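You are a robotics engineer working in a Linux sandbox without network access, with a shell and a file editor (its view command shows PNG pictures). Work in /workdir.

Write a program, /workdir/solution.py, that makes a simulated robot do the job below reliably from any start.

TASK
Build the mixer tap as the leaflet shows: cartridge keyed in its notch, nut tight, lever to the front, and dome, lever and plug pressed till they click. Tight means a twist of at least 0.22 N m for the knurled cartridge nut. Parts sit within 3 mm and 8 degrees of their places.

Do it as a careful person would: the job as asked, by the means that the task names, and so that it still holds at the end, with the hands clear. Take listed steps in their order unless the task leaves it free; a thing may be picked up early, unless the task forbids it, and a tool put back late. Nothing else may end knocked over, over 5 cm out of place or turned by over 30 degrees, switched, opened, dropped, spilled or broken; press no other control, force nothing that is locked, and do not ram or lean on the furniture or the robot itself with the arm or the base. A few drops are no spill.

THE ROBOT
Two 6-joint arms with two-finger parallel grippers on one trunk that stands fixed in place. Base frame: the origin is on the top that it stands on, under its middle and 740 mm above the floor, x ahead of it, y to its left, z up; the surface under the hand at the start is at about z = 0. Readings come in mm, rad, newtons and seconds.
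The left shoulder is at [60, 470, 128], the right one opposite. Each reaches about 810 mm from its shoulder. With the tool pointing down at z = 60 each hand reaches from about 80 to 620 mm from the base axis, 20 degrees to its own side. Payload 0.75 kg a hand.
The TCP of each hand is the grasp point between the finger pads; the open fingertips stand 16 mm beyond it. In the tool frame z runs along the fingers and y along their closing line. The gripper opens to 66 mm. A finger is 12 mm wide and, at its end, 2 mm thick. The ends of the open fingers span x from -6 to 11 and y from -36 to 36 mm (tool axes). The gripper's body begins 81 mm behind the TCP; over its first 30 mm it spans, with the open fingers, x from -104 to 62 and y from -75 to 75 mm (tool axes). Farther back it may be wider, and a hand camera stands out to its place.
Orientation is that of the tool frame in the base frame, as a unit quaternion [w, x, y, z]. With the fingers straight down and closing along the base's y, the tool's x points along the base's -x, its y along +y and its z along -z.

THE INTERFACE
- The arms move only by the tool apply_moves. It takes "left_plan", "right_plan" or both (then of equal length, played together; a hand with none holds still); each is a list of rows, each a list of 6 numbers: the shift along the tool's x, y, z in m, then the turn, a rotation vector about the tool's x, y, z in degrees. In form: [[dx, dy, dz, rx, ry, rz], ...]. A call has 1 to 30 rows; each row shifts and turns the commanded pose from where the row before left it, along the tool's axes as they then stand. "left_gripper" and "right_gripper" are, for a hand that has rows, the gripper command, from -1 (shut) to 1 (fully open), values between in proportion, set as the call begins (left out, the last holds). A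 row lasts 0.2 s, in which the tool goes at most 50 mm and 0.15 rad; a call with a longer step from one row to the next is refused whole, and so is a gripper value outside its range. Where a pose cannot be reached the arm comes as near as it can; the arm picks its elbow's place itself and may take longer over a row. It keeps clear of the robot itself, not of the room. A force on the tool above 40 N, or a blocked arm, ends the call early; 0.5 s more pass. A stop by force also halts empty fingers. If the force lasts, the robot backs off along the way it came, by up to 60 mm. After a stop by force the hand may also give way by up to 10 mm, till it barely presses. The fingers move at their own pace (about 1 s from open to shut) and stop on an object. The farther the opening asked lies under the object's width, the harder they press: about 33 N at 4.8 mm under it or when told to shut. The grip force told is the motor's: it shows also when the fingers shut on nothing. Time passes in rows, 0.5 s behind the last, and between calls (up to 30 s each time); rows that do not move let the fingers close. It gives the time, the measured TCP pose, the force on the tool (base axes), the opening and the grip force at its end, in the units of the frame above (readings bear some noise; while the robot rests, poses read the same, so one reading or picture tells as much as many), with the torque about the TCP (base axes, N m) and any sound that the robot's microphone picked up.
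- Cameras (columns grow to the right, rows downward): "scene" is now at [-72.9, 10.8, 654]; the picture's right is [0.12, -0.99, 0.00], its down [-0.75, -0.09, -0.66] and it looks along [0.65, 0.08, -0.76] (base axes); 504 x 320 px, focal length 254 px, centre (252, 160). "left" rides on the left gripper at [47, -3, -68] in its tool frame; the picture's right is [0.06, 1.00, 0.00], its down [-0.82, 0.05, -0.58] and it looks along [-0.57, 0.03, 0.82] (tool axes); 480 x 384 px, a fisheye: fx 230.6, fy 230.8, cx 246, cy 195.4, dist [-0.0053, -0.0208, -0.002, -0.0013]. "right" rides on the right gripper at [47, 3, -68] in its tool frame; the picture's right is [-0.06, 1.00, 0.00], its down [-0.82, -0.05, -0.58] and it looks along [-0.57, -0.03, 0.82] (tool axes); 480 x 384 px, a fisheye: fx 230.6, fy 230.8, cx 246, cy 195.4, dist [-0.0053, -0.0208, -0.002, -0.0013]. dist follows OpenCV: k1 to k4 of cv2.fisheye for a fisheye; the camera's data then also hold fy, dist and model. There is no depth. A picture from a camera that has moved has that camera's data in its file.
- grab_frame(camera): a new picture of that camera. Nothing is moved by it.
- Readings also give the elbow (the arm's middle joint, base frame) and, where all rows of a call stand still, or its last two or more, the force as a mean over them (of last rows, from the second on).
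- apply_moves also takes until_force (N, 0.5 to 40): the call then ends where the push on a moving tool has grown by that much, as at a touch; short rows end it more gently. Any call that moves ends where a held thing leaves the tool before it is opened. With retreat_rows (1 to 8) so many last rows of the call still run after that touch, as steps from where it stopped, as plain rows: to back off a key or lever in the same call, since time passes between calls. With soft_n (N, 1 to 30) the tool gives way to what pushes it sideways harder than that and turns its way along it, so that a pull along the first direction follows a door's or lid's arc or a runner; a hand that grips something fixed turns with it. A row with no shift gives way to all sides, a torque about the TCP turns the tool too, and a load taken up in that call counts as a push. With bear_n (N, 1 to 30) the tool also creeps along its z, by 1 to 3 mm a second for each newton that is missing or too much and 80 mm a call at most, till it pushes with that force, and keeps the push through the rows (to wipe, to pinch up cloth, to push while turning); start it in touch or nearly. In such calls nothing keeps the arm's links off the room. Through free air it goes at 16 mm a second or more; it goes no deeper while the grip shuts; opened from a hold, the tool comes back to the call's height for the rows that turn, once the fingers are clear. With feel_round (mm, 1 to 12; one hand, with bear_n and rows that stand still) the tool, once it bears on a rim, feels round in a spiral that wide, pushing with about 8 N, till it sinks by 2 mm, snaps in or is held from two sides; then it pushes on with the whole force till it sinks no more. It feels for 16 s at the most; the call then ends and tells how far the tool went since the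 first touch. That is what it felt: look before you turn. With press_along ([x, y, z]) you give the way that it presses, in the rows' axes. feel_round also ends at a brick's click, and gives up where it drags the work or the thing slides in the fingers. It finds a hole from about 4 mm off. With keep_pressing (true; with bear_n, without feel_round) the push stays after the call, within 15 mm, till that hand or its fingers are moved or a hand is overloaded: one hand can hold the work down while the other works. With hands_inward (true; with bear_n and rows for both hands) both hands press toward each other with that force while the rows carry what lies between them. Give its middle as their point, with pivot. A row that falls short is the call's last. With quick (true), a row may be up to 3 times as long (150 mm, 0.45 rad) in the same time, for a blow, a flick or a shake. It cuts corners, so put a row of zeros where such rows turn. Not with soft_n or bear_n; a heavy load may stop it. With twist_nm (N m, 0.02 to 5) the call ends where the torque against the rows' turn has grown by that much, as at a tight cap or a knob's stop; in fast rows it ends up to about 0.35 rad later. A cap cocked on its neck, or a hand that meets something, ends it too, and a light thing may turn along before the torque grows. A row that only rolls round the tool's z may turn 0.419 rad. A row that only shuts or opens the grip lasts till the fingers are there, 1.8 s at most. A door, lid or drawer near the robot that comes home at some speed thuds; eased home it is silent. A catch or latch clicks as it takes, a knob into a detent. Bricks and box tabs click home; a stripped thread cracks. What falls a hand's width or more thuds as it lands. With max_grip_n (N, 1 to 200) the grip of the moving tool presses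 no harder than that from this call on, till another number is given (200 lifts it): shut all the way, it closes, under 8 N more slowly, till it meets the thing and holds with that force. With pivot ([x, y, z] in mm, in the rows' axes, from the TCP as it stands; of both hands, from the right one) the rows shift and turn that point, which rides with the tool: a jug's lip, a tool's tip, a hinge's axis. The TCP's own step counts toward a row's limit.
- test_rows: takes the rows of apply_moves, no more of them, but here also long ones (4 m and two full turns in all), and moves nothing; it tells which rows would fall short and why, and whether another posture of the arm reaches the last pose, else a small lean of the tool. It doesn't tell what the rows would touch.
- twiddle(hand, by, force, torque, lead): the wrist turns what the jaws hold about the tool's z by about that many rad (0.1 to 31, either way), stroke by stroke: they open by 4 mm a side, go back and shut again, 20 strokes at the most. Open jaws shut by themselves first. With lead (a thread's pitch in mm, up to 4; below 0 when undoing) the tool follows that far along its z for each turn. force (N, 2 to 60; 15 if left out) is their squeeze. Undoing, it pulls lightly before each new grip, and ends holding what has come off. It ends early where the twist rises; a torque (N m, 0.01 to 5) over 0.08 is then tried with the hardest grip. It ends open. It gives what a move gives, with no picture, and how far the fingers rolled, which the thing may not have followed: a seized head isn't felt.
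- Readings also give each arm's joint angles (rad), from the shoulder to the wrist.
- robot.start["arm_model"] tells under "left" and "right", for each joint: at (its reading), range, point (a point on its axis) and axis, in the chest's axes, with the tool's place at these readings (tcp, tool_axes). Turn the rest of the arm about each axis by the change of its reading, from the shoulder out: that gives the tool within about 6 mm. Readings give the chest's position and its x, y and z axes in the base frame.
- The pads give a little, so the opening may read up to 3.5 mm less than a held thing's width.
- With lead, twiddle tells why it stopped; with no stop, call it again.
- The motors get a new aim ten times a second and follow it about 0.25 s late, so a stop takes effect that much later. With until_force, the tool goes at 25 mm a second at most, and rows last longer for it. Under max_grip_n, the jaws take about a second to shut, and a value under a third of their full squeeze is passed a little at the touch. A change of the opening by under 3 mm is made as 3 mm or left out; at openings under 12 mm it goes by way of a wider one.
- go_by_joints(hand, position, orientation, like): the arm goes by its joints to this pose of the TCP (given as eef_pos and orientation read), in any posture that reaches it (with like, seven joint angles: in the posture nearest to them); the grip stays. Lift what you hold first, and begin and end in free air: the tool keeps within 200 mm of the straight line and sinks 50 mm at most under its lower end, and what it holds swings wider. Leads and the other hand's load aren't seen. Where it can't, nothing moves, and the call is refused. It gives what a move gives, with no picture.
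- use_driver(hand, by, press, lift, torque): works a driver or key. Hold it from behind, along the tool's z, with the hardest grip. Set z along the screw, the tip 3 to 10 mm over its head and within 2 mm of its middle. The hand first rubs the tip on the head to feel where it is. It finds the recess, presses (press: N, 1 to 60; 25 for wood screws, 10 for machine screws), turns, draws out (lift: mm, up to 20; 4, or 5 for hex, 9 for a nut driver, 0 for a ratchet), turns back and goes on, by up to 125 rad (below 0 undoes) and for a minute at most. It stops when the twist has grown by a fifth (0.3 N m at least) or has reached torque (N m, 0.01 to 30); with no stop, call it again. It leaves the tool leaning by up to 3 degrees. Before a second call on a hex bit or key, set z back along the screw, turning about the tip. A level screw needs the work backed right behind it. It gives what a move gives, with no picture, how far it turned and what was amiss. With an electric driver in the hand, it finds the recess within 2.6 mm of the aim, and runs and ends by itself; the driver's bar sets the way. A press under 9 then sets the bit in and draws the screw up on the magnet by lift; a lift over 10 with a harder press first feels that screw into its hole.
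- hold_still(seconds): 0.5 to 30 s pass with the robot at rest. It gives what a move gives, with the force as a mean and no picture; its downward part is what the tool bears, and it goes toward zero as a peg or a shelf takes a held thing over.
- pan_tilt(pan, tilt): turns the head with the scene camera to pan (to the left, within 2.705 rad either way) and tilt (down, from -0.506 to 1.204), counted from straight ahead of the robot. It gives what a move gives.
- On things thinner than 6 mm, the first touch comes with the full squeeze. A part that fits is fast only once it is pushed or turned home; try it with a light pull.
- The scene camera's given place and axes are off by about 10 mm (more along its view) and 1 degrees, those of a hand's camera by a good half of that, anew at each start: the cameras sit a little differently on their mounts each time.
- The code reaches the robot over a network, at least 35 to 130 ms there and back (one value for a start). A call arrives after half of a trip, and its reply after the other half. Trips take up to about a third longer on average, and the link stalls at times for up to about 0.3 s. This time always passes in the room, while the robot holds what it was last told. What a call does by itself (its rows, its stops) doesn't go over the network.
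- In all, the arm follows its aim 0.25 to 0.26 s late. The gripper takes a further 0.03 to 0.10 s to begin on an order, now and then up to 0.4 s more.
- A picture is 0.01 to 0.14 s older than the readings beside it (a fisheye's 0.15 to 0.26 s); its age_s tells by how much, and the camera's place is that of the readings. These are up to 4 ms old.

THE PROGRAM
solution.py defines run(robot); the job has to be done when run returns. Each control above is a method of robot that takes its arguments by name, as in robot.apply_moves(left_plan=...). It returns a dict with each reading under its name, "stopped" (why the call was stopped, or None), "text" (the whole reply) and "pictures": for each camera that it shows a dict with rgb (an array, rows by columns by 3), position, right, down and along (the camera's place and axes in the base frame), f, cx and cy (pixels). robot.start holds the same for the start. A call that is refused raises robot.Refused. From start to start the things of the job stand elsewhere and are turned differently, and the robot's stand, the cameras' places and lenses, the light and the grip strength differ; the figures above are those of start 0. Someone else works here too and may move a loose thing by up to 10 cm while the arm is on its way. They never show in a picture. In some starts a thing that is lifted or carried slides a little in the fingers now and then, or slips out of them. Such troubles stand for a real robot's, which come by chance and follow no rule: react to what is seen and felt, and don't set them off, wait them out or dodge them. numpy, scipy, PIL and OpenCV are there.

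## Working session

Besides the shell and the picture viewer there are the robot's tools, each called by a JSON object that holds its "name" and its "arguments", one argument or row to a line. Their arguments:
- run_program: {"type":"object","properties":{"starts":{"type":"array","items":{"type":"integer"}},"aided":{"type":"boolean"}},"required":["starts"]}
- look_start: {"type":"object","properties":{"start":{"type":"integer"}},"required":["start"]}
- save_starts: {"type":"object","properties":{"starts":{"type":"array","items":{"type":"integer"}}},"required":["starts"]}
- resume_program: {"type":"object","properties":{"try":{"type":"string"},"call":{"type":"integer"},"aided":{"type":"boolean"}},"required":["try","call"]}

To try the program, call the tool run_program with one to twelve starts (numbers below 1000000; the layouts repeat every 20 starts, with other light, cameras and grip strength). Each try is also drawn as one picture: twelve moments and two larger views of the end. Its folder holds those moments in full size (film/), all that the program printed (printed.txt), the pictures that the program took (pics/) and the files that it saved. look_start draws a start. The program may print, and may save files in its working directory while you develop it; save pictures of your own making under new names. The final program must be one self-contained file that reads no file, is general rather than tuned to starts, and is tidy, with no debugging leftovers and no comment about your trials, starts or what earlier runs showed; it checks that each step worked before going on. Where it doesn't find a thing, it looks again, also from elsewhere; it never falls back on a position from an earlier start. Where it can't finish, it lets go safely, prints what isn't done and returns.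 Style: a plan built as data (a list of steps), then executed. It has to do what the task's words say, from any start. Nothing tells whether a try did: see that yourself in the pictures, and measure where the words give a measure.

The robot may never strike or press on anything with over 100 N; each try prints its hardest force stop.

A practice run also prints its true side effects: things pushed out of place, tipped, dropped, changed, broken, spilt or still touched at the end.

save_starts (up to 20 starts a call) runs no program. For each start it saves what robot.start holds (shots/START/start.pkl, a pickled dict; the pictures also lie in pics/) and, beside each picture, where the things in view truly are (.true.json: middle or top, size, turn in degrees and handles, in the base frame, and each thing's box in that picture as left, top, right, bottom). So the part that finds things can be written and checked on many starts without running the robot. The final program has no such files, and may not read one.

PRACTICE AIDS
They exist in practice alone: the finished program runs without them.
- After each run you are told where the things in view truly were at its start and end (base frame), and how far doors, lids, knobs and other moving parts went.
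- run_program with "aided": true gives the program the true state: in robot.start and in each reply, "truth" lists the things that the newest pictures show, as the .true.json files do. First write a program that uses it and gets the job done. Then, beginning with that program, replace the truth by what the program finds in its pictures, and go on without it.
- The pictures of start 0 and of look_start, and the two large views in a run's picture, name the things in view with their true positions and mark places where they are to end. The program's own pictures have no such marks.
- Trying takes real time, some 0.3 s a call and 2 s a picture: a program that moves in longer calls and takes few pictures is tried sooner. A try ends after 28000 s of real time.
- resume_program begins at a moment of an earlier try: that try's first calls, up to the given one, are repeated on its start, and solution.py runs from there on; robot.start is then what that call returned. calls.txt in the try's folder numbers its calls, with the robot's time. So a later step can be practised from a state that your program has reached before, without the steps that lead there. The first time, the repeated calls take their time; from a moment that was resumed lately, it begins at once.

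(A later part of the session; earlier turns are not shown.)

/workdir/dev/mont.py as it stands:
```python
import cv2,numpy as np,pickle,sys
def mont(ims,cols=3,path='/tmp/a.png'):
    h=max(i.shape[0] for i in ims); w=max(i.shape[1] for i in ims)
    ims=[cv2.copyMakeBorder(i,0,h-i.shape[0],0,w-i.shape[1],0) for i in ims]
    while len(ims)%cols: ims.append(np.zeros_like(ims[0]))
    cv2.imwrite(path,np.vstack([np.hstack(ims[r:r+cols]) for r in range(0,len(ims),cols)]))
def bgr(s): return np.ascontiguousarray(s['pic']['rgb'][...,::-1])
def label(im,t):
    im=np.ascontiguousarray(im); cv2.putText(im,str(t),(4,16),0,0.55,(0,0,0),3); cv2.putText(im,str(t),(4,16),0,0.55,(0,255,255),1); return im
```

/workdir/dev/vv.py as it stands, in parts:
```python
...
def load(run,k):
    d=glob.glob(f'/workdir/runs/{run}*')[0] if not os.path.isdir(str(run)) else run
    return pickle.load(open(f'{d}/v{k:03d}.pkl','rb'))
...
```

```bash
cd /workdir; cat src/e_kinds.py src/f_job.py; cat solution.py dev/harness.py dev/build.sh
```

```text
# A part's frame has its origin under the middle of its hub, z up, and x towards its key,
# tube or handle.

def black_ring_outline(eye):
    return np.vstack([far_arc(28.4, 12, LIGHTER, 26, eye), near_arc(28.4, 0, LIGHTER, 22, eye),
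                      sides(28.4, 1, 11, LIGHTER, 3, eye), near_arc(21.9, 12, DARKER, 18, eye),
                      far_arc(21.9, 12, LIGHTER, 12, eye), near_arc(28.4, 12, DARKER, 10, eye)])


def white_ring_outline(eye):
    return np.vstack([far_arc(28.7, 6, BESIDE_WHITE, 26, eye), near_arc(28.7, 0, BESIDE_WHITE, 22, eye),
                      near_arc(21.4, 6, -BESIDE_WHITE, 18, eye), far_arc(21.4, 6, -BESIDE_WHITE, 18, eye)])


def spout_outline(eye):
    nozzle = eye - [158.4, 0, 0]
    nozzle = np.vstack([sides(11.7, 60, 88, CHANGED, 5, nozzle), far_arc(11, 91, CHANGED, 8, nozzle)])
    return np.vstack([circle(28.6, 55, WARMER, 40), circle(21.4, 55, PLAINER, 36),
                      near_arc(28.6, 0, CHANGED, 14, eye), sides(28.6, 4, 51, CHANGED, 6, eye),
                      rod([36, 0, 31.4], [140, 0, 71.2], 10.2, CHANGED, 18, eye),
                      placed(upright(158.4, 0, 0), nozzle)])


def cartridge_outline(eye):
    edges = [near_arc(17, 0, WARMER, 14, eye), sides(17, 2, 35, WARMER, 8, eye),
             near_arc(12, 37, COOLER, 14, eye), sides(12, 39, 54, BESIDE_WHITE, 4, eye),
             far_arc(12, 55, BESIDE_WHITE, 14, eye), sides(5, 57, 68, COOLER, 3, eye),
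             near_arc(5, 55, COOLER, 6, eye)]
    for way in (1, -1):
        x = 17 if way * eye[1] > 3.5 else 21
        if eye[0] > 17 or way * eye[1] > 0 and eye[0] > -0.3 * abs(eye[1]):
            edges.append(line([x, way * 3.5, 9], [x, way * 3.5, 35], [0, way, 0], DARKER, 7))
        edges.append(line([17, way * 3.5, 36], [21, way * 3.5, 36], [0, way, 0], DARKER, 2))
    return np.vstack(edges)


def nut_outline(eye):
    return np.vstack([circle(12.2, 19, LIGHTER, 30), far_arc(24, 19, COOLER, 24, eye),
                      near_arc(24, 19, CHANGED, 16, eye), near_arc(24, 0, COOLER, 18, eye),
                      sides(24, 2, 17, COOLER, 3, eye)])


def dome_outline(eye):
    return np.vstack([circle(13.3, 46.5, LIGHTER, 30), far_arc(26.2, 42.4, WARMER, 22, eye),
                      near_arc(26.2, 42.4, CHANGED, 16, eye), near_arc(29.1, 36.1, WARMER, 22, eye),
                      near_arc(29, 0, CHANGED, 12, eye)])


def lever_outline(eye):
    return np.vstack([circle(20.9, 26, WARMER, 40, 25, 335), circle(7.1, 26, LIGHTER, 16),
                      near_arc(21, 0, CHANGED, 10, eye), line([95, -6, 38.4], [95, 6, 38.4], [1, 0, 0], WARMER, 4)]
                     + [line([24, way * 7.9, 22.5], [93, way * 7.9, 38.4], [0, way, 0], WARMER, 16) for way in (1, -1)])


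def plug_outline(eye):
    return np.vstack([far_arc(8.9, 12.8, -REDDER, 14, eye), near_arc(8.9, 6.3, -REDDER, 12, eye),
                      sides(8.9, 6.5, 12.5, -REDDER, 3, eye), near_arc(8.9, 12.8, DARKER, 8, eye)])


# marks: circles (radius, height, change) that show from any side; solids: upright cylinders
# (x, radius, bottom, top) that the part fills.
Kind = namedtuple("Kind", "outline marks solids")
KINDS = {
    "black ring": Kind(black_ring_outline, [(28.4, 6, LIGHTER), (20, 8, DARKER)], [(0, 29, 0, 12)]),
    "white ring": Kind(white_ring_outline, [(28.7, 4, BESIDE_WHITE), (21.4, 6, -BESIDE_WHITE)], [(0, 29, 0, 6)]),
    "spout": Kind(spout_outline, [(28.6, 55, WARMER), (21.4, 55, PLAINER)],
                  [(0, 29, 0, 55), (158, 12, 58, 91)] + [(x, 12, 0.38 * x + 5, 0.38 * x + 31) for x in range(38, 150, 14)]),
    "cartridge": Kind(cartridge_outline, [(17, 30, WARMER), (12, 46, DARKER)],
                      [(0, 17, 0, 37), (0, 12, 37, 55), (0, 5, 55, 69), (17, 4, 8, 36)]),
    "nut": Kind(nut_outline, [(24, 16, COOLER), (12.2, 19, LIGHTER)], [(0, 24, 0, 19)]),
    "dome": Kind(dome_outline, [(27, 41, WARMER), (13.3, 46.5, LIGHTER)], [(0, 29, 0, 46)]),
    "lever": Kind(lever_outline, [(20.9, 26, WARMER), (7.1, 26, LIGHTER)],
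                  [(0, 21, 0, 26)] + [(x, 9, 0.23 * x + 9, 0.23 * x + 19) for x in range(28, 90, 12)]),
    "plug": Kind(plug_outline, [(8.9, 11, -REDDER)], [(0, 9, 0, 14)]),
}
HAS_FRONT = ("spout", "cartridge", "lever")


def refit(view, name, guess, spread, clear, reaches=(4, 3, 2, 2)):
    """Fit a part's outline to a picture. Gives its pose and the fit."""
    outline, to_camera = KINDS[name].outline(carry(inverse(guess), view.camera[:3, 3])), inverse(view.camera)
    fit = view.fit(lambda step: placed(to_camera @ nudged(guess, step), outline), spread, reaches, clear)
    return nudged(guess, fit.values), fit


def best_yaw(view, name, place, clear):
    """The pose at this place whose key, tube or handle fits the picture best."""
    poses = [upright(*place, yaw) for yaw in range(0, 360, 3)]
    support = [view.rate(placed(inverse(view.camera) @ T, KINDS[name].outline(carry(inverse(T), view.camera[:3, 3]))),
                         1.5, clear) for T in poses]
    return poses[int(np.argmax(support))]


def candidates(view, name, places, clear, count=4):
    """Poses of parts that the picture seems to show at or near some of the places."""
    marks = np.vstack([circle(*mark, 16) for mark in KINDS[name].marks])
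    to_camera, found = inverse(view.camera), []
    places = places[pick(clear, view.seen(places + marks[0, 2] * UP)) > 0.5]
    if not len(places):
        return found
    support = view.rate(placed(to_camera, marks) + np.pad(places @ to_camera[:3, :3].T, ((0, 0), (0, 9)))[:, None],
                        2, clear)
    while len(found) < count and support.max() > 0.2:
        place = places[support.argmax()]
        support[np.linalg.norm(places - place, axis=1) < 15] = 0
        guess = best_yaw(view, name, place, clear) if name in HAS_FRONT else upright(*place)
        for _ in range(2):
            guess, fit = refit(view, name, guess, np.diag([6.0, 6, 5, 1.5, 1.5, 5]) ** 2, clear)
        found.append((guess, fit))
    return found


# ------------------------------------------------------------------ room to move

def hand_points(width):
    """Points on the outside of a hand, in its tool frame."""
    rings = [(16, -5, 10, 3), (4, -11, 14, 11), (-8, -15, 17, 16), (-20, -18, 19, 20), (-34, -25, 25, 25),
             (-48, -31, 31, 30), (-60, -25, 22, 28)]
    fingers = np.vstack([grid(np.linspace(back, front, 4), [0, thick], [z]) for z, back, front, thick in rings])
    return np.vstack(finger_points(fingers, width) + [
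        grid([-24, -2, 20], span(78, 13), [-70, -98]), grid([38, 50, 63], [-11, 0, 11], [-66, -90]),
        grid([-120, -102, -84, -65, -42], [-26, 0, 26], [-88, -135]), grid([-42, 0, 42], [-42, 0, 42], [-150, -200])])


def clearance(points, solids):
    """How far points stay from upright cylinders (x, y, radius, bottom, top) and the leaflet."""
    x, y, z = points.T[..., None]
    gaps = np.maximum(np.hypot(x - solids[:, 0], y - solids[:, 1]) - solids[:, 2],
                      np.maximum(solids[:, 3] - z, z - solids[:, 4]))
    return min(gaps.min(), (212 + 0.42 * z - x).min())


class Part:
    """A part of the tap and what is known of its pose."""

    def __init__(self, name, where):
        self.name, self.pose, self.fitted = name, where, False

    def solids(self, where=None):
        where = self.pose if where is None else where
        return np.array([[*carry(where, [x, 0, (low + high) / 2])[:2], radius,
                          carry(where, [x, 0, low])[2], carry(where, [x, 0, high])[2]]
                         for x, radius, low, high in KINDS[self.name].solids])

    def hulls(self, where=None):
        where = self.pose if where is None else where
        return [carry(where, drum(radius, low, high) + [x, 0, 0]) for x, radius, low, high in KINDS[self.name].solids]


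# grip: radius, and the heights between which the pads hold it; lean: the best lean of the hand;
# entry: the height of the part's underside where it first meets the tap; seat: where it ends.
Step = namedtuple("Step", "name grip lean entry seat")


def grip_pose(step, yaw, lean, lowest=-np.inf):
    """The tool's pose in the frame of the part that it holds."""
    _, low, high = step.grip
    low = max(low, lowest)
    middle, slant = (max(low, 0) + high) / 2, np.radians(lean)
    inset = (middle - low - 5.5 * abs(np.sin(slant))) / np.cos(slant)
    return hand_pose((0, 0, middle), yaw, lean) @ pose((-2.5, 0, inset - 16))


def ground_at(place):
    return BOARD_TOP if -100 < place[0] < 210 and abs(place[1]) < 315 else 0.0


class Job:
    def __init__(self, robot):
        self.robot, self.parts, self.axis = robot, [], np.zeros(2)
        self.arms = [Arm(robot, side) for side in ("left", "right")]

    def note(self, *words):
        self.robot.log(*words)

    # -- the room

    def solids(self, but=None):
        fixed = [[*self.axis, BODY_RADIUS, 0, BODY_TOP], [0, 0, 55, 0, PLATE_TOP], [100, 470, 120, 0, 160]]
        fixed += [[x, y, 26, 0, PLATE_TOP] for x in (-38, 38) for y in (-48, 48)]
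        return np.vstack([fixed] + [part.solids() for part in self.parts if part is not but])

    def hulls(self, but=None):
        return [drum(22, PLATE_TOP, BODY_TOP + 1)] + [hull for part in self.parts if part is not but for hull in part.hulls()]

    def home(self, arm, out=330):
        return hand_pose((-40, out if arm.side == "left" else -out, 260), 0, 0)

    def travel(self, arm, target, load=None):
        """Go over everything to target; load is the part in the hand."""
        for other in self.arms:
            if other is not arm and np.linalg.norm(other.tool()[:3, 3] - self.home(other)[:3, 3]) > 30:
                self.route(other, self.home(other))
        self.route(arm, target, load)

    def route(self, arm, target, load=None):
        start, points, solids = arm.tool(), hand_points(arm.width), self.solids(load)
        if load is not None:
            points = np.vstack([points] + [hull[::2] for hull in load.hulls(load.in_hand)])

        def lifted(T, height):
            while height > T[2, 3] and arm.solve(raised(T, height - T[2, 3])) is None:
                height -= 10
            return raised(T, max(height - T[2, 3], 0))

        def gap(a, b):
            return min(clearance(carry(arm.tool(joints), points), solids) for joints in np.linspace(a, b, 14))

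        if arm.solve(target) is None:
            raise Trouble("a pose is out of reach")
        ways = []
        for detour in ([], [arm.solve(self.home(arm, 200))]):
            for height in range(int(max(start[2, 3], target[2, 3], 70)), 300, 20):
                first, last = lifted(start, height), lifted(target, height)
                rise = arm.line_to(first) if first[2, 3] > start[2, 3] + 3 else []
                corners = [(rise or [arm.joints])[-1], *detour, arm.solve(last)]
                ways.append((min(map(gap, corners, corners[1:])), rise + corners[1:], last))
                if ways[-1][0] > 14:
                    break
            if ways[-1][0] > 14:
                break
        room, path, last = max(ways or [(0, [arm.solve(target)], target)], key=lambda way: way[0])
        self.note("route", arm.side, target[:3, 3], "room", round(room), "top", round(last[2, 3]))
        if not arm.follow(path) or last[2, 3] > target[2, 3] + 1 and not arm.go(target):
            raise Trouble(f"the {arm.side} arm was stopped on its way")

    def look(self, arm, load=None, tag=""):
        """A picture whose camera pose is checked against the board."""
        if load is not None:
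            load.pose = arm.tool() @ load.in_hand
        view = arm.snap()
        before = view.camera
        ok = arm.register(view, board_outline(view.camera[:3, 3]), self.hulls())
        if load is not None:
            load.pose = arm.tool() @ load.in_hand
        k = self.robot.keep(tag, view=view, side=arm.side, tool=arm.tool(), width=arm.width,
                            parts=[(p.name, p.pose) for p in self.parts])
        self.note("look", k, tag, ok and (round(view.fit_info.hits), round(float(view.fit_info.share), 2)), difference(view.camera, before))
        return view

    def calibrate(self):
        board = find_board(View(self.robot.start["pictures"]["scene"]))
        for arm in self.arms:
            arm.from_base = inverse(board)
            arm.find_mount([(self.robot.start["pictures"][arm.side], OPEN)])
            self.look(arm, tag="start")
        for arm, way in zip(self.arms, (1, -1)):
            arm.follow([arm.solve(self.home(arm))])
        for arm, way in zip(self.arms, (1, -1)):
            for place, yaw, lean in (((20, 170, 230), 0, 0), ((110, 170, 200), 0, 5), ((90, 200, 200), -70, 0),
                                     ((-10, 50, 200), -60, 10)):
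                target = hand_pose(np.array(place) * [1, way, 1], yaw * way, lean)
                if arm.solve(target) is not None:
                    self.travel(arm, target)
                    self.look(arm, tag="survey")

    # -- taking a part

    def strain(self, arm, tool):
        """How far a pose stretches the arm beyond comfort."""
        wrist = carry(inverse(arm.from_base) @ tool, [0, 0, -200])
        return max(np.linalg.norm(wrist - arm.pivots[1]) - 545, 0)

    def plan_grip(self, step, part, arms):
        """Choose the arm, its hold on the part, and the part's yaw on the tap."""
        others, options = self.solids(part), []
        lowest = ground_at(part.pose[:3, 3]) + 1.5 - part.pose[2, 3]
        for arm in arms:
            shoulder = carry(arm.from_base, arm.pivots[1])
            outward = [np.degrees(np.arctan2(*(place - shoulder[:2])[::-1])) for place in (part.pose[:2, 3], self.axis)]
            for yaw, lean in grid(np.arange(-180, 180, 10), np.arange(0, 36, 5)):
                hold = grip_pose(step, yaw, lean, lowest)
                ends = {"spout": (135, 150, 165, 180), "cartridge": (180,), "lever": (180,)}.get(step.name, [outward[1] - yaw])
                for end in ends:
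                    over = upright(*self.axis, step.entry + 25, end) @ hold
                    cost = 0.6 * abs(lean - step.lean) + 0.06 * abs(wrap(yaw_of(part.pose) + yaw - outward[0])) \
                        + 0.08 * abs(wrap(end + yaw - outward[1])) + 0.4 * self.strain(arm, over) \
                        + 0.4 * self.strain(arm, raised(part.pose @ hold, 50))
                    if step.name == "cartridge":
                        cost += 0.15 * abs(wrap(yaw - 180))
                    if step.name in ("spout", "lever"):
                        cost += 0.15 * abs(abs(abs(yaw) - 90) - 90)
                    options.append((cost, arm, hold, end))
        hand, best = hand_points(min(2 * step.grip[0] + 22, OPEN)), None
        own = part.solids()[1:] if step.name in ("spout", "lever") else np.zeros((0, 5))
        for cost, arm, hold, end in sorted(options, key=lambda option: option[0]):
            if best is not None and cost > best[0]:
                break
            take, put = part.pose @ hold, upright(*self.axis, step.entry, end) @ hold
            if any(arm.solve(T) is None for T in (take, raised(take, 55), put, raised(put, 20))):
                continue
            room = min(clearance(carry(raised(take, up), hand), np.vstack([others, own])) for up in (0, 25, 50))
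            cost += 2 * max(12 - room, 0)
            if room > 1 and (best is None or cost < best[0]):
                best = (cost, arm, hold, end, room)
        if best is None:
            raise Trouble(f"there is no way to take the {step.name}")
        self.note("plan", step.name, best[1].side, "cost", round(best[0]), "room", round(best[4]), "end", round(best[3]),
                  "hand yaw", round(wrap(yaw_of(part.pose @ best[2]) + 180)), "lean", round(180 - tilt_of(best[2])))
        return best[1:4]

    def spot(self, arm, part, spread):
        """Look at a loose part and correct its pose."""
        view = self.look(arm, tag="spot " + part.name)
        clear = view.without([hull for hull in self.hulls(part) if hull[:, 2].max() > part.pose[2, 3] + 60])
        where, fit = refit(view, part.name, part.pose, np.diag(spread) ** 2, clear, (8, 6, 4, 3, 2))
        where, fit = refit(view, part.name, where, np.diag(spread) ** 2, clear, (3, 2, 2))
        self.note("   spot", where[:3, 3], difference(where, part.pose), round(fit.hits), round(fit.share, 2))
        part.pose = where

    def take(self, step, part):
        arm, hold, end = self.plan_grip(step, part, self.arms)
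        arm.set_grip(min(2 * step.grip[0] + 22, OPEN))
        tilt = 2 if step.name in ("spout", "lever") else 0.3
        self.travel(arm, raised(part.pose @ hold, 55))
        self.spot(arm, part, [5, 5, 1.5, tilt, tilt, 5])
        arm.go(raised(part.pose @ hold, step.grip[2] - step.grip[1] + 8))
        self.spot(arm, part, [2, 2, 1, tilt, tilt, 3])
        arm.go(raised(part.pose @ hold, step.grip[2] - step.grip[1] + 3), within=1)
        arm.go(part.pose @ hold, within=1)
        self.spot(arm, part, [1, 1, 1, tilt, tilt, 2])
        self.note("   at", difference(part.pose @ hold, arm.tool()))
        arm.set_grip(0)
        self.note("   shut", arm.width, arm.reply[arm.side + "_grip_force"], difference(part.pose @ hold, arm.tool()))
        part.in_hand = inverse(arm.tool()) @ part.pose
        self.check_hold(arm, part)
        arm.go(raised(arm.tool(), 52 if step.name == "spout" else 30), free=False)
        self.check_hold(arm, part)
        return arm, end

    def check_hold(self, arm, part):
        """Look how the part sits in the hand."""
        view = self.look(arm, part, "hold " + part.name)
        axes = np.kron(np.eye(2), arm.tool()[:3, :3])
        spread = axes @ np.diag([2.0, 1, 2, 1.5, 4, 2]) ** 2 @ axes.T
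        where, fit = refit(view, part.name, part.pose, spread, view.clear, (8, 6, 4, 3, 2))
        where, fit = refit(view, part.name, where, spread, view.clear, (3, 2, 2))
        self.note("   hold", arm.width, axes.T @ difference(where, part.pose), round(fit.hits), round(fit.share, 2),
                  "in hand", (inverse(arm.tool()) @ where)[:3, 3], "tilt", round(tilt_of(where), 1))
        part.pose, part.in_hand = where, inverse(arm.tool()) @ where
        return view

    # -- putting it on

    def aim(self, arm, part, z, yaw, shift=(0, 0)):
        return upright(*(self.axis + shift), z, yaw) @ inverse(part.in_hand)

    def state(self, arm, part, what):
        where = arm.tool() @ part.in_hand
        self.note("   ", what, where[:3, 3] - [*self.axis, 0], "tilt", round(tilt_of(where), 1), "yaw", round(yaw_of(where), 1), "F", arm.force, "w", arm.width)
        return where[2, 3]

    def find_axis(self, view, part):
        top = np.vstack([circle(17.9, BODY_TOP - 1, LIGHTER, 30), sides(BODY_RADIUS, 45, 120, COOLER, 20, view.camera[:3, 3]),
                         far_arc(20.5, BODY_TOP, COOLER, 20, view.camera[:3, 3])])
        to_camera = inverse(view.camera)
        fit = view.fit(lambda shift: placed(to_camera @ upright(*shift, 0), top), np.eye(2) * 1.5 ** 2, (4, 3, 2, 2), view.without(part.hulls()))
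        self.note("   axis", fit.values, round(fit.hits), round(fit.share, 2))
        return fit.values

    def bring(self, step, arm, part, end):
        over = self.aim(arm, part, step.entry + 20, end)
        self.travel(arm, nudged(over, np.r_[45 * unit(over[:3, 0] * [1, 1, 0]), 0, 0, 0]), part)
        view = self.check_hold(arm, part)
        self.find_axis(view, part)
        arm.go(self.aim(arm, part, step.entry + 10, end))
        self.check_hold(arm, part)
        arm.go(self.aim(arm, part, step.entry + 3, end), within=0.6)
        self.state(arm, part, "over")

    def lower(self, step, arm, part, end, heights):
        for z in heights:
            arm.go(self.aim(arm, part, z, end), free=False)
            self.state(arm, part, f"down {z}")

    def release(self, step, arm, part):
        self.look(arm, part, "before release")
        arm.set_grip(min(arm.width + 14, OPEN))
        self.look(arm, None, "released")
        part.pose, part.fitted = upright(*self.axis, step.seat, yaw_of(part.pose)), True
        arm.go(raised(arm.tool(), max(step.entry + 35 - arm.tool()[2, 3], 25)))
        self.look(arm, None, "after")
import sys; sys.path.insert(0,'/workdir/dev')
from core import *
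from harness import *
def run(robot):
    robot=Spy(robot);job=Job(robot)
    job.parts=[Part(*p) for p in true_parts(robot.truth)]
    job.calibrate();save(job,'cal')
    for i,(st,zs) in enumerate([(Step('black ring',(28.4,-1,12),15,124,24),(120,114,100,70,48)),(Step('white ring',(28.7,-3.5,6),15,124,36),(120,114,100,70,50))]):
        part=[p for p in job.parts if p.name==st.name and not p.fitted][0]
        arm,end=job.take(st,part);tell(robot,st.name[:5])
        job.bring(st,arm,part,end);tell(robot,st.name[:5],'body');save(job,f'over{i}')
        job.lower(st,arm,part,end,zs)
        job.release(st,arm,part);tell(robot,st.name[:5],'body');save(job,f'done{i}')
import pickle, os, sys, time, numpy as np
np.set_printoptions(precision=2,suppress=True,linewidth=200)
class Spy:
    """development only: counts and logs the calls"""
    def __init__(s,robot,n=0):
        s.__dict__.update(robot=robot,n=n,last=robot.start,truth=robot.start.get('truth'),f=open('log.txt','a'),k=0,picture=None,g=open('replies.txt','a'))
    def log(s,*a):
        print(f'[{s.n} {s.last.get("time_s",0):.0f}s]',*a,file=s.f,flush=True)
    def __getattr__(s,name):
        t=getattr(s.robot,name)
        if name in('start','Refused'): return t
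        def call(**kw):
            s.n+=1
            r=t(**kw)
            if r.get('truth'): s.truth=r['truth']
            if name=='grab_frame': s.picture=r['pictures'][kw['camera']]
            else:
                s.last=r
                print(f'#{s.n}',name,{k:(np.round(v,4).tolist() if 'plan' in k else v) for k,v in kw.items()},'\n',r['text'].split('truth')[0],file=s.g,flush=True)
                head=[l for l in r['text'].split('\n') if not l.startswith(('left','right','chest','head pan','time_s','truth'))]
                if head or r['stopped']: s.log('   >>',name,{k:v for k,v in kw.items() if 'plan' not in k},r['stopped'],'|',' '.join(head)[:500])
            return r
        return call
    def keep(s,tag,**what):
        s.k+=1
        pickle.dump(dict(tag=tag,pic=s.picture,truth=s.truth,n=s.n,**what),open(f'v{s.k:03d}.pkl','wb'))
        return s.k
def save(job,name):
    r=job.robot;job.robot=None
    for a in job.arms:a.robot=None
    pickle.dump((job,r.n),open(f'ck_{name}.pkl','wb'));job.robot=r
    for a in job.arms:a.robot=r
    r.log('CHECKPOINT',name,'call',r.n)
def restore(robot,path):
    job,n=pickle.load(open(path,'rb'));job.robot=Spy(robot,n)
    for a in job.arms:a.robot=job.robot
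    return job
def true_parts(truth):
    from core import upright,pose,rotation,carry
    y0=[t for t in truth if t['name']=='tap body'][0]['centre'][1];out=[]
    for t in truth:
        n={'black base ring':'black ring','white slide ring':'white ring','swivel spout':'spout','blue tap cartridge':'cartridge','knurled cartridge nut':'nut','chrome dome':'dome','tap lever':'lever','red lever plug':'plug'}.get(t['name'])
        if not n: continue
        c=np.array(t['centre'])-[275,y0,0];yaw=t['yaw']-(90 if n in('cartridge','lever') else 0)
        off={'spout':(71,0,45.5),'lever':(37,0,19),'cartridge':(2,0,34.5)}.get(n,(0,0,t['size'][2]/2))
        T=pose(c,rotation((0,0,yaw))@rotation((0,t['tilt'] if n in('spout','lever') else 0,0)))@pose(-np.array(off))
        out.append((n,T))
    return out
def tell(robot,*names):
    y0=[t for t in robot.start['truth'] if t['name']=='tap body'] if robot.start.get('truth') else None
    for t in robot.truth or []:
        if any(n in t['name'] for n in names): robot.log('      TRUE',t['name'],t['centre'],t['yaw'],t['tilt'],t['foot_top_z'],{k:v for k,v in t.items() if k not in('name','centre','yaw','tilt','foot_top_z','size','box')})
#!/bin/bash
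cat /workdir/src/[a-z]_*.py > /workdir/dev/core.py
```

```bash
cd /workdir; ls start0/pics runs/010_start0 | head -80; cat runs/010_start0/log.txt | cut -c1-260 | head -150; cat dev/vv.py
```

```text
runs/010_start0:
calls.txt
ck_cal.pkl
ck_done0.pkl
ck_done1.pkl
ck_over0.pkl
ck_over1.pkl
film
film.png
log.txt
pics
printed.txt
solution.py
v001.pkl
v002.pkl
v003.pkl
v004.pkl
v005.pkl
v006.pkl
v007.pkl
v008.pkl
v009.pkl
v010.pkl
v011.pkl
v012.pkl
v013.pkl
v014.pkl
v015.pkl
v016.pkl
v017.pkl
v018.pkl
v019.pkl
v020.pkl
v021.pkl
v022.pkl
v023.pkl
v024.pkl
v025.pkl
v026.pkl
v027.pkl
v028.pkl
v029.pkl
v030.pkl

start0/pics:
000_left.json
000_left.png
000_right.json
000_right.png
000_scene.json
000_scene.png
[1 0s] look 1 start (120, 0.93) [ 0.88 24.17  1.96  0.05  0.66  1.98]
[2 0s] look 2 start (142, 0.9) [ 5.93 20.51  0.1  -2.22 -0.73  2.95]
[4 8s] route left [ 20. 170. 230.] room 86 top 262
[7 11s] look 3 survey (117, 0.92) [ 0.7   0.82  0.04 -0.11  0.17  0.07]
[7 11s] route left [110. 170. 200.] room 105 top 230
[10 14s] look 4 survey (62, 0.8) [-1.22 -0.22  0.02 -0.   -0.2  -0.1 ]
[10 14s] route left [ 90. 200. 200.] room 81 top 200
[12 18s] look 5 survey (112, 0.88) [ 0.3  -1.17  0.51  0.3   0.08  0.11]
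[12 18s] route left [-10.  50. 200.] room 58 top 200
[14 20s] look 6 survey (97, 0.74) [ 1.79  0.63  0.02  0.16  0.28 -0.05]
[14 20s] route left [-40. 330. 260.] room 84 top 260
[15 25s] route right [  20. -170.  230.] room 122 top 262
[18 28s] look 7 survey (137, 0.86) [ 1.46 -0.9   0.72  0.05  0.2  -0.25]
[18 28s] route right [ 110. -170.  200.] room 105 top 229
[21 32s] look 8 survey (74, 0.81) [-0.76  0.13  0.07 -0.07  0.04  0.2 ]
[21 32s] route right [  90. -200.  200.] room 101 top 200
[23 35s] look 9 survey (114, 0.88) [-0.15 -0.19 -0.4   0.13 -0.1  -0.14]
[23 35s] route right [-10. -50. 200.] room 58 top 200
[25 37s] look 10 survey (105, 0.84) [ 0.57 -1.16  0.26 -0.02  0.18  0.08]
[25 37s] CHECKPOINT cal call 25
[25 37s] plan black ring left cost 0 room 23 end -95 hand yaw -60 lean 15
[26 38s] route right [ -40. -330.  260.] room 118 top 260
[27 42s] route left [-30.12 135.2   91.53] room 84 top 261
[30 50s] look 11 spot black ring (67, 0.79) [-0.31  0.32  0.36 -0.13 -0.07  0.04]
[30 50s]    spot [-28.16 134.13  17.04] [ 1.84 -0.87 -2.96  0.16  0.18 -0.05] 39 0.42
[32 51s] look 12 spot black ring (56, 0.74) [-0.24  0.29 -0.32  0.09  0.07 -0.02]
[32 51s]    spot [-29.05 135.68  20.46] [-0.89  1.56  3.42 -0.07  0.17  0.16] 34 0.36
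[37 56s] look 13 spot black ring (60, 0.75) [ 0.14  0.3  -0.08 -0.01  0.06  0.03]
[37 56s]    spot [-29.68 136.9   21.03] [-0.63  1.22  0.57 -0.12 -0.25 -0.02] 31 0.35
[37 56s]    at [-0.36  0.26  0.73 -0.26 -0.2  -0.11]
[38 57s]    shut 54.4 33.2 [-0.27  0.27  1.71 -0.25 -0.27  0.12]
[39 57s] look 14 hold black ring (59, 0.82) [ 0.07  0.15 -0.09 -0.    0.02  0.  ]
[39 57s]    hold 54.4 [-0.85  0.32  0.77 -0.62 -0.95  0.26] 29 0.37 in hand [ 3.03  0.25 15.07] tilt 1.1
[41 59s] look 15 hold black ring (51, 0.82) [ 0.   -0.02  0.07 -0.04  0.   -0.01]
[41 59s]    hold 54.4 [ 0.75 -0.21 -0.88 -0.02  0.02 -0.03] 45 0.58 in hand [ 3.77  0.04 14.19] tilt 1.1
[41 59s]       TRUE black base ring [246.0, 145.0, 56.0] -90.0 0 [50.0, 63.0] {}
[41 59s] route left [-19.17  40.38 158.68] room 20 top 159
[43 62s] look 16 hold black ring (79, 0.76) [ 0.21  0.01  0.34  0.11 -0.06  0.01]
[43 62s]    hold 54.4 [-0.03 -0.1   0.15  0.04  0.62 -0.03] 39 0.5 in hand [ 3.74 -0.06 14.34] tilt 0.7
[43 62s]    axis [0. 0.] 0 0.0
[45 64s] look 17 hold black ring (79, 0.71) [ 0.31 -0.26  0.15 -0.    0.04 -0.03]
[45 64s]    hold 54.4 [ 0.5   0.12 -0.91 -0.01  1.05  0.01] 45 0.58 in hand [ 4.24  0.05 13.43] tilt 1.6
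[51 70s]     over [ -0.33  -0.34 126.76] tilt 0.2 yaw -94.6 F [-0.67  2.01 -2.  ] w 54.4
[51 70s]       TRUE black base ring [275.0, 8.0, 131.0] -95.0 1 [124.0, 137.0] {}
[51 70s]       TRUE tap body [275.0, 10.0, 68.0] -90.0 0 [12.0, 124.0] {}
[51 70s] CHECKPOINT over0 call 51
[52 72s]     down 120 [  0.25  -1.15 126.03] tilt 0.8 yaw -94.6 F [ 0.18 -1.2  14.8 ] w 54.4
[53 72s]     down 114 [  0.87  -2.56 126.17] tilt 1.5 yaw -94.6 F [-0.5  -0.29 17.9 ] w 54.4
[54 74s]     down 100 [  1.86  -4.25 122.88] tilt 3.1 yaw -94.7 F [-1.65  3.62 19.5 ] w 54.4
[55 76s]     down 70 [ 2.95 -3.92 83.57] tilt 2.4 yaw -94.6 F [-0.19  1.   12.4 ] w 48.6
[56 77s]     down 48 [ 3.97 -6.81 66.2 ] tilt 2.9 yaw -94.4 F [ 2.26 -2.53 14.7 ] w 46.2
[57 77s] look 18 before release False [-0.06  0.01 -0.06 -0.03 -0.01  0.  ]
[59 78s] look 19 released (42, 0.68) [ 0.47  0.15 -0.4  -0.07  0.09 -0.02]
[61 82s] look 20 after (79, 0.71) [ 0.14 -0.11  0.3   0.08 -0.03 -0.02]
[61 82s]       TRUE black base ring [282.0, -2.0, 120.0] -115.0 58 [84.0, 156.0] {}
[61 82s]       TRUE tap body [275.0, 10.0, 68.0] -90.0 0 [12.0, 124.0] {}
[61 82s] CHECKPOINT done0 call 61
[61 82s] plan white ring left cost 0 room 45 end -105 hand yaw -50 lean 15
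[62 82s] route left [-30.24 230.28  89.03] room 16 top 159
[65 87s] look 21 spot white ring (73, 0.73) [ 0.07 -1.04 -0.02 -0.2  -0.18 -0.  ]
[65 87s]    spot [-30.07 230.16  19.88] [-0.07  0.16 -0.12 -0.08 -0.02 -0.01] 71 0.85
[67 89s] look 22 spot white ring (55, 0.63) [-0.64 -0.64 -0.52  0.13  0.04  0.04]
[67 89s]    spot [-29.21 230.15  20.17] [ 0.85 -0.01  0.29 -0.22 -0.26  0.02] 58 0.72
[84 108s] look 23 spot white ring (58, 0.67) [-0.23 -0.2  -0.25 -0.04  0.02  0.  ]
[84 108s]    spot [-29.82 230.31  20.01] [-0.6   0.16 -0.17 -0.12 -0.14 -0.  ] 65 0.78
[84 108s]    at [-10.13  14.37  -3.91   4.62   3.14   0.12]
[85 109s]    shut 49.3 33.0 [-10.11  14.39  -4.06   4.54   3.21   0.2 ]
[86 109s] look 24 hold white ring (60, 0.78) [0.07 0.04 0.08 0.01 0.01 0.03]
[86 109s]    hold 49.3 [ 0.62 -2.12 -0.07 -0.01 -0.07  0.01] 63 0.8 in hand [23.   -0.54 10.66] tilt 0.6
[87 111s]    >> apply_moves {} stopped in row 4 (left hand): the held thing left the tool; the commanded pose is now the measured one | stopped in row 4 (left hand): the held thing left the tool; the commanded pose is now the measured one
[88 111s] look 25 hold white ring (31, 0.83) [-0.09  0.24  0.15  0.    0.03 -0.05]
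[88 111s]    hold 0.0 [ 0.27  0.45 -1.24  0.14 -3.7  -0.06] 6 0.08 in hand [23.28 -0.09  9.42] tilt 10.2
[88 111s]       TRUE white slide ring [245.0, 241.0, 23.0] -71.0 0 [20.0, 26.0] {}
[88 111s]       TRUE white slide ring [330.0, 200.0, 23.0] -90.0 0 [20.0, 26.0] {}
[88 111s] route left [-10.75  23.05 159.73] room 18 top 160
[90 116s] look 26 hold white ring (60, 0.83) [ 0.4   0.54  0.36  0.03 -0.05 -0.09]
[90 116s]    hold 0.0 [-1.05 -1.32 -1.43  0.33 -0.19 -0.2 ] 8 0.12 in hand [22.23 -1.41  7.99] tilt 1.5
[90 116s]    axis [0. 0.] 0 0.0
[92 118s] look 27 hold white ring (61, 0.88) [ 0.32  0.14 -0.08 -0.03  0.05 -0.04]
[92 118s]    hold 0.0 [-1.29  0.7   1.88 -0.64  4.68  0.39] 4 0.06 in hand [20.94 -0.71  9.87] tilt 4.1
[100 127s]     over [  2.67  -1.98 132.78] tilt 0.8 yaw -104.2 F [ 1.94 -4.33  1.5 ] w 0.0
[100 127s]       TRUE white slide ring [245.0, 241.0, 23.0] -71.0 0 [20.0, 26.0] {}
[100 127s]       TRUE white slide ring [330.0, 200.0, 23.0] -90.0 0 [20.0, 26.0] {}
[100 127s]       TRUE tap body [275.0, 10.0, 68.0] -90.0 0 [12.0, 124.0] {}
[100 127s] CHECKPOINT over1 call 100
[101 128s]     down 120 [  3.55  -0.9  128.58] tilt 0.7 yaw -104.1 F [ 1.08 -1.22  2.2 ] w 0.0
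[102 129s]     down 114 [  3.88  -1.36 125.46] tilt 1.1 yaw -104.5 F [-2.23  5.03  4.2 ] w 0.0
[103 130s]     down 100 [  3.82  -1.44 125.  ] tilt 2.3 yaw -104.4 F [-2.98  8.24 19.7 ] w 0.0
[104 132s]    >> apply_moves {} stopped in row 6 (left hand): the force on the tool passed its limit at 52 N (the readings are from after the stop); the commanded pose is now the measured one | stops so far: 1, the hardest at 52 N stopped in row 6 (left hand):
[104 132s]     down 70 [  4.2   -2.3  124.51] tilt 4.2 yaw -104.5 F [-1.47  1.82 -0.6 ] w 0.0
[105 133s]    >> apply_moves {} stopped in row 4 (left hand): the force on the tool passed its limit at 49 N (the readings are from after the stop); the commanded pose is now the measured one | stops so far: 2, the hardest at 52 N stopped in row 4 (left hand):
[105 133s]     down 50 [  5.4   -4.42 124.65] tilt 5.3 yaw -104.7 F [ 0.3 -0.   3.2] w 0.0
[106 133s] look 28 before release (62, 0.88) [-0.43  0.05  0.04 -0.03  0.08 -0.05]
[107 134s]    >> apply_moves {'left_gripper': -0.5757575757575757} None | stops so far: 2, the hardest at 52 N
[108 134s] look 29 released (63, 0.81) [-0.05  0.05  0.08  0.03  0.03 -0.02]
[109 136s]    >> apply_moves {} None | stops so far: 2, the hardest at 52 N
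[110 136s] look 30 after (73, 0.82) [ 0.13  0.07  0.03  0.11 -0.04 -0.04]
[110 136s]       TRUE white slide ring [246.0, 239.0, 23.0] -71.0 0 [20.0, 26.0] {}
[110 136s]       TRUE white slide ring [331.0, 198.0, 23.0] -90.0 0 [20.0, 26.0] {}
[110 136s]       TRUE tap body [276.0, 7.0, 68.0] -90.0 0 [12.0, 124.0] {}
[110 136s] CHECKPOINT done1 call 110
from core import *
from mont import *
import glob,os
np.set_printoptions(precision=2,suppress=True,linewidth=200)
def load(run,k):
    d=glob.glob(f'/workdir/runs/{run}*')[0] if not os.path.isdir(str(run)) else run
    return pickle.load(open(f'{d}/v{k:03d}.pkl','rb'))
def loadall(run):
    d=glob.glob(f'/workdir/runs/{run}*')[0]
    return {int(f[-7:-4]):pickle.load(open(f,'rb')) for f in sorted(glob.glob(d+'/v*.pkl'))}
def img(s): return np.ascontiguousarray(s['pic']['rgb'][...,::-1])
def samp(s,P):
    u=s['view'].seen(P).astype(np.float32); return cv2.remap(img(s),u[...,0],u[...,1],cv2.INTER_CUBIC)
def plane(s,o,e,f,s0,s1,z0,z1,sc=6):
    a,z=np.meshgrid(np.arange(s0,s1,1/sc),np.arange(z1,z0,-1/sc))
    im=samp(s,np.array(o)+a[...,None]*np.array(e)+z[...,None]*np.array(f))
    for zz in range(int(np.ceil(z0/5))*5,int(z1),5):
        y=int((z1-zz)*sc);cv2.line(im,(0,y),(8 if zz%10 else 16,y),(0,255,0));cv2.line(im,(im.shape[1]-8,y),(im.shape[1],y),(0,255,0))
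        if zz%10==0:cv2.putText(im,str(zz),(0,y-2),0,.4,(0,0,255))
    for ss in range(int(np.ceil(s0/5))*5,int(s1),5):
        x=int((ss-s0)*sc);cv2.line(im,(x,0),(x,6 if ss%10 else 12),(0,255,0))
        if ss%10==0:cv2.putText(im,str(ss),(x-8,24),0,.35,(0,0,255))
    return im
def side(s,xy,z0,z1,r,sc=6):
    p=s['view'].camera[:3,3];d=unit(np.array([xy[0]-p[0],xy[1]-p[1],0]))
    return plane(s,[*xy,0],[d[1],-d[0],0],UP,-r,r,z0,z1,sc)
def top(s,xy,z,r,sc=6,ry=None): return plane(s,[*xy,z],[0,-1,0],[1,0,0],-(ry or r),ry or r,-r,r,sc)
def over(s,outs,scale=2,box=None,col=((0,255,0),(255,0,255),(0,255,255),(255,255,0)),mask=False,view=None,flip=True):
    v=view or s['view'];im=img(s)
    if mask is not False:
        m=v.clear if mask is True else mask
        im=im.copy();im[...,0]=np.where(m>0,im[...,0],im[...,0]//2+100)
    im=cv2.resize(im,None,fx=scale,fy=scale,interpolation=cv2.INTER_CUBIC)
    for o,c in zip(outs,col*9):
        for u in (v.seen(o[:,:3])+.5)*scale-.5:
            if np.abs(u).max()<5000: cv2.circle(im,tuple((u*16).astype(int)),14,c,-1,cv2.LINE_AA,4)
    if box is not None:
        if len(box)==2: u=v.seen(np.array(box[0],float)).astype(int);box=[u[0]-box[1],u[1]-box[1],u[0]+box[1],u[1]+box[1]]
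        im=im[max(0,box[1])*scale:max(1,box[3])*scale,max(0,box[0])*scale:max(1,box[2])*scale]
    return np.ascontiguousarray(im[::-1,::-1]) if flip else im
def outl(s,name,T): return placed(T,KINDS[name].outline(carry(inverse(T),s['view'].camera[:3,3])))
```

View /workdir/start0/pics/000_scene.png

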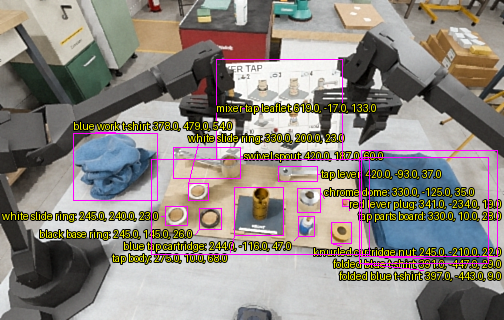

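```bash
cd /workdir; sed -n 60,90p runs/010_start0/calls.txt | cut -c1-330; python3 -c "
import pickle,numpy as np
np.set_printoptions(precision=3,suppress=True,linewidth=200)
s=pickle.load(open('shots/0/start.pkl','rb'))
for k,v in s['arm_model']['left'].items(): print(k,np.array(v))
"; cat dev/ba2.py
```

```text
60 81.5 s apply_moves
61 81.6 s grab_frame
62 82.4 s apply_moves
63 85.0 s apply_moves
64 87.1 s apply_moves
65 87.2 s grab_frame
66 89.0 s apply_moves
67 89.0 s grab_frame
68 90.2 s apply_moves
69 91.4 s apply_moves
70 92.5 s apply_moves
71 93.7 s apply_moves
72 94.9 s apply_moves
73 96.0 s apply_moves
74 97.2 s apply_moves
75 98.3 s apply_moves
76 99.5 s apply_moves
77 100.7 s apply_moves
78 101.8 s apply_moves
79 103.0 s apply_moves
80 104.1 s apply_moves
81 105.3 s apply_moves
82 106.4 s apply_moves
83 107.6 s apply_moves
84 107.7 s grab_frame
85 109.3 s apply_moves
86 109.4 s grab_frame
87 111.3 s apply_moves
88 111.3 s grab_frame
89 115.5 s apply_moves
90 115.6 s grab_frame
at [0.911 0.343 0.    1.063 0.    1.748 0.909]
range [[-3.054  3.054]
 [-1.815  1.222]
 [ 0.     0.   ]
 [ 0.035  3.107]
 [-3.054  3.054]
 [-1.833  2.199]
 [-3.054  3.054]]
point [[ 60.  470.  -48. ]
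 [ 60.  470.    0. ]
 [ 60.  470.    0. ]
 [156.2 346.  262.6]
 [277.  190.1 295.4]
 [337.5 112.1 311.8]
 [336.7 113.1 207.1]]
axis [[ 0.     0.    -1.   ]
 [ 0.79   0.613  0.   ]
 [ 0.     0.     0.   ]
 [ 0.79   0.613  0.   ]
 [-0.604  0.78  -0.164]
 [ 0.79   0.613  0.   ]
 [ 0.008 -0.01   1.   ]]
slides [False False False False False False False]
tcp [336.  114.1 112.1]
tool_axes [[-1.     0.001  0.007]
 [ 0.001  1.     0.01 ]
 [-0.007  0.01  -1.   ]]
from vv import *
import sys
class R: pass
r=R();r.start=pickle.load(open('../shots/0/start.pkl','rb'))
ARM={};NOM={}
for h in('left','right'):
    a=ARM[h]=Arm(r,h);NOM[h]=a.mount.copy();a.find_mount([(r.start['pictures'][h],66)]);a.limits[:,0]=-4;a.limits[:,1]=4
S7=loadall('007');S10=loadall('010')
V=list(S7.values())+[S10[k] for k in range(1,14)]
for s in V:
    a=ARM[s['side']];a.from_base=np.eye(4);s['q']=a.solve(View(s['pic']).camera@inverse(NOM[s['side']]))
V=[s for s in V if s['q'] is not None]
for a in ARM.values(): a.from_base=upright(-275,-10,0)
D=dict(x0=-75,x1=185,yh=290,yc=0,px=55,py=65,s0=-54.8,s1=-48.4,sy=50.3,ox=0,oy=0,br=21,bi=17.9,bz=123,kr=28.8,ki=22.2,wr=28.8,wi=21.5,d1=26.2,dz1=42.4,d2=13.3,dz2=46.5,nr=24,ni=12.2)
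def model(eye,x0,x1,yh,yc,px,py,s0,s1,sy,ox,oy,br,bi,bz,kr,ki,wr,wi,d1,dz1,d2,dz2,nr,ni):
    E=[];P=[]
    for x,way in((x0,-1),(x1,1)):
        z=0 if way*(eye[0]-(185 if way>0 else -75))>0 else 12;E.append(line([x,-288,z],[x,288,z],[way,0,0],COOLER,70))
    for way in(1,-1):
        z=0 if way*eye[1]>290 else 12;E.append(line([-73,yc+way*yh,z],[183,yc+way*yh,z],[0,way,0],COOLER,30))
        z=12 if way*eye[1]>65 else 24;P.append(line([-22,way*py,z],[22,way*py,z],[0,way,0],WARMER,12))
        P.append(line([-54,way*sy,24],[-49,way*sy,24],[0,way,0],DARKER,3))
    z=12 if eye[0]>55 else 24;P.append(line([px,-33,z],[px,33,z],[1,0,0],WARMER,16))
    P.append(line([s1,-48,24],[s1,48,24],[1,0,0],DARKER,24))
    if eye[0]<-55:P.append(line([s0,-48,24],[s0,48,24],[-1,0,0],DARKER,24))
    free=[placed(upright(ox,oy,0),sides(br,45,110,COOLER,14,eye))]
    E.append(placed(upright(ox,oy,0),np.vstack(P)))
    def at(p,f): free.append(placed(upright(*p),f(eye-p)))
    at((-30,135,20),lambda e:np.vstack([far_arc(kr,12,LIGHTER,24,e),far_arc(ki,12,LIGHTER,16,e),near_arc(kr,12,CHANGED,16,e)]))
    for p in((-30,230,20),(55,190,20)): at(p,lambda e:np.vstack([far_arc(wr,6,BESIDE_WHITE,24,e),near_arc(wi,6,-BESIDE_WHITE,16,e),near_arc(wr,0,BESIDE_WHITE,16,e)]))
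    at((55,-135,12),lambda e:np.vstack([circle(d2,dz2,LIGHTER,24),far_arc(d1,dz1,WARMER,16,e),near_arc(d1,dz1,CHANGED,16,e)]))
    at((-30,-220,12),lambda e:np.vstack([circle(ni,19,LIGHTER,24),far_arc(nr,19,COOLER,16,e)]))
    E=np.vstack(E);return np.vstack([E]+free),len(E)
keys=list(D);nd=len(keys);NA=17
x=np.zeros(nd+2*NA);res=np.zeros((len(V),6))
# per arm: 6 joints, 3 base, 6 mount, focal, edge bias
sd=np.r_[[1.5]*nd,*[[2,2,2,3,3,3,5,5,2,2,2,2,.5,.5,.5,float(os.environ.get('F',1)),float(os.environ.get('EB',.5))]]*2]
def cam(s,p,rs):
    a=ARM[s['side']];e=np.r_[p[:15],rs];return nudged(a.from_base@a.chain(s['q']+np.radians(e[:6]))[0],e[15:]+np.r_[e[6:9],0,0,0])@nudged(a.mount,e[9:15])
# start from the registered cameras
for i,h in enumerate(ARM):
    vs=[s for s in V if s['side']==h];sl=slice(nd+i*NA,nd+(i+1)*NA)
    for _ in range(4):
        r0,J=slopes(lambda d:np.concatenate([difference(cam(s,x[sl]+d,np.zeros(6)),s['view'].camera)*[1,1,1,3,3,3] for s in vs]),NA)
        x[sl]-=np.linalg.solve(J.T@J+np.diag(1/sd[sl]**2),J.T@r0+x[sl]/sd[sl]**2)
for s in V: s['f0']=s['view'].focal.copy()
RS=np.array([.25]*3+[.08]*3)
for it,reach in enumerate((4,3,2,2,1.5,1.5)):
    H=np.diag(1/sd**2);g=x/sd**2;back=[];tot=0;rms=[]
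    for n,s in enumerate(V):
        v=s['view'];i=list(ARM).index(s['side']);idx=np.r_[np.arange(nd),nd+i*NA+np.arange(NA)];eye=v.camera[:3,3].copy()
        def out(y):
            v.focal=s['f0']*(1+y[nd+15]/100);o,m=model(eye,**{k:D[k]+y[j] for j,k in enumerate(keys)});return placed(inverse(cam(s,y[nd:nd+NA],y[-6:])),o),m
        y=np.r_[x[idx],res[n]];o,m=out(y)
        e,nm,found,_=v.match(o,reach,v.clear);found[:m]&=v.match(o[:m],reach,v.without([drum(22,24,125)]))[2];found&=o[:,2]>0
        sg=np.tanh((pick(v.rgb,e+1.5*nm)-pick(v.rgb,e-1.5*nm)).mean(1)/60)
        r0,J=slopes(lambda d:((v.pixels(out(y+d)[0][:,:3])-e)*nm).sum(1)-(y+d)[nd+16]*sg,len(y))
        w=found/(1+(3*r0/reach)**2);A=J.T@(J*w[:,None]);b=J.T@(w*r0);A[-6:,-6:]+=np.diag(1/RS**2);b[-6:]+=res[n]/RS**2
        Ci=np.linalg.inv(A[-6:,-6:]);H[np.ix_(idx,idx)]+=A[:-6,:-6]-A[:-6,-6:]@Ci@A[-6:,:-6];g[idx]+=b[:-6]-A[:-6,-6:]@Ci@b[-6:];back.append((idx,Ci,A[-6:,:-6],b[-6:]));tot+=(found*np.exp(-r0**2)).sum();rms+=list(np.abs(r0[found]))
    st=-np.linalg.solve(H,g);x+=st
    for n,(idx,Ci,B_,b) in enumerate(back): res[n]-=Ci@(b+B_@st[idx])
    print(it,int(tot),np.median(rms).round(3),flush=True)
e=np.sqrt(np.diag(np.linalg.inv(H)))
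print({k:f'{D[k]+x[j]:.2f}±{e[j]:.2f}' for j,k in enumerate(keys)})
for i,h in enumerate(ARM): print(h,x[nd+i*NA:nd+(i+1)*NA],'\n   ',e[nd+i*NA:nd+(i+1)*NA])
print('res sd',res.std(0))
for n,s in enumerate(V):
    i=list(ARM).index(s['side'])
    if n%4==0 or n>50: print(n,s['side'],s['tag'],difference(s['view'].camera,cam(s,x[nd+i*NA:nd+(i+1)*NA],res[n])),res[n])
```

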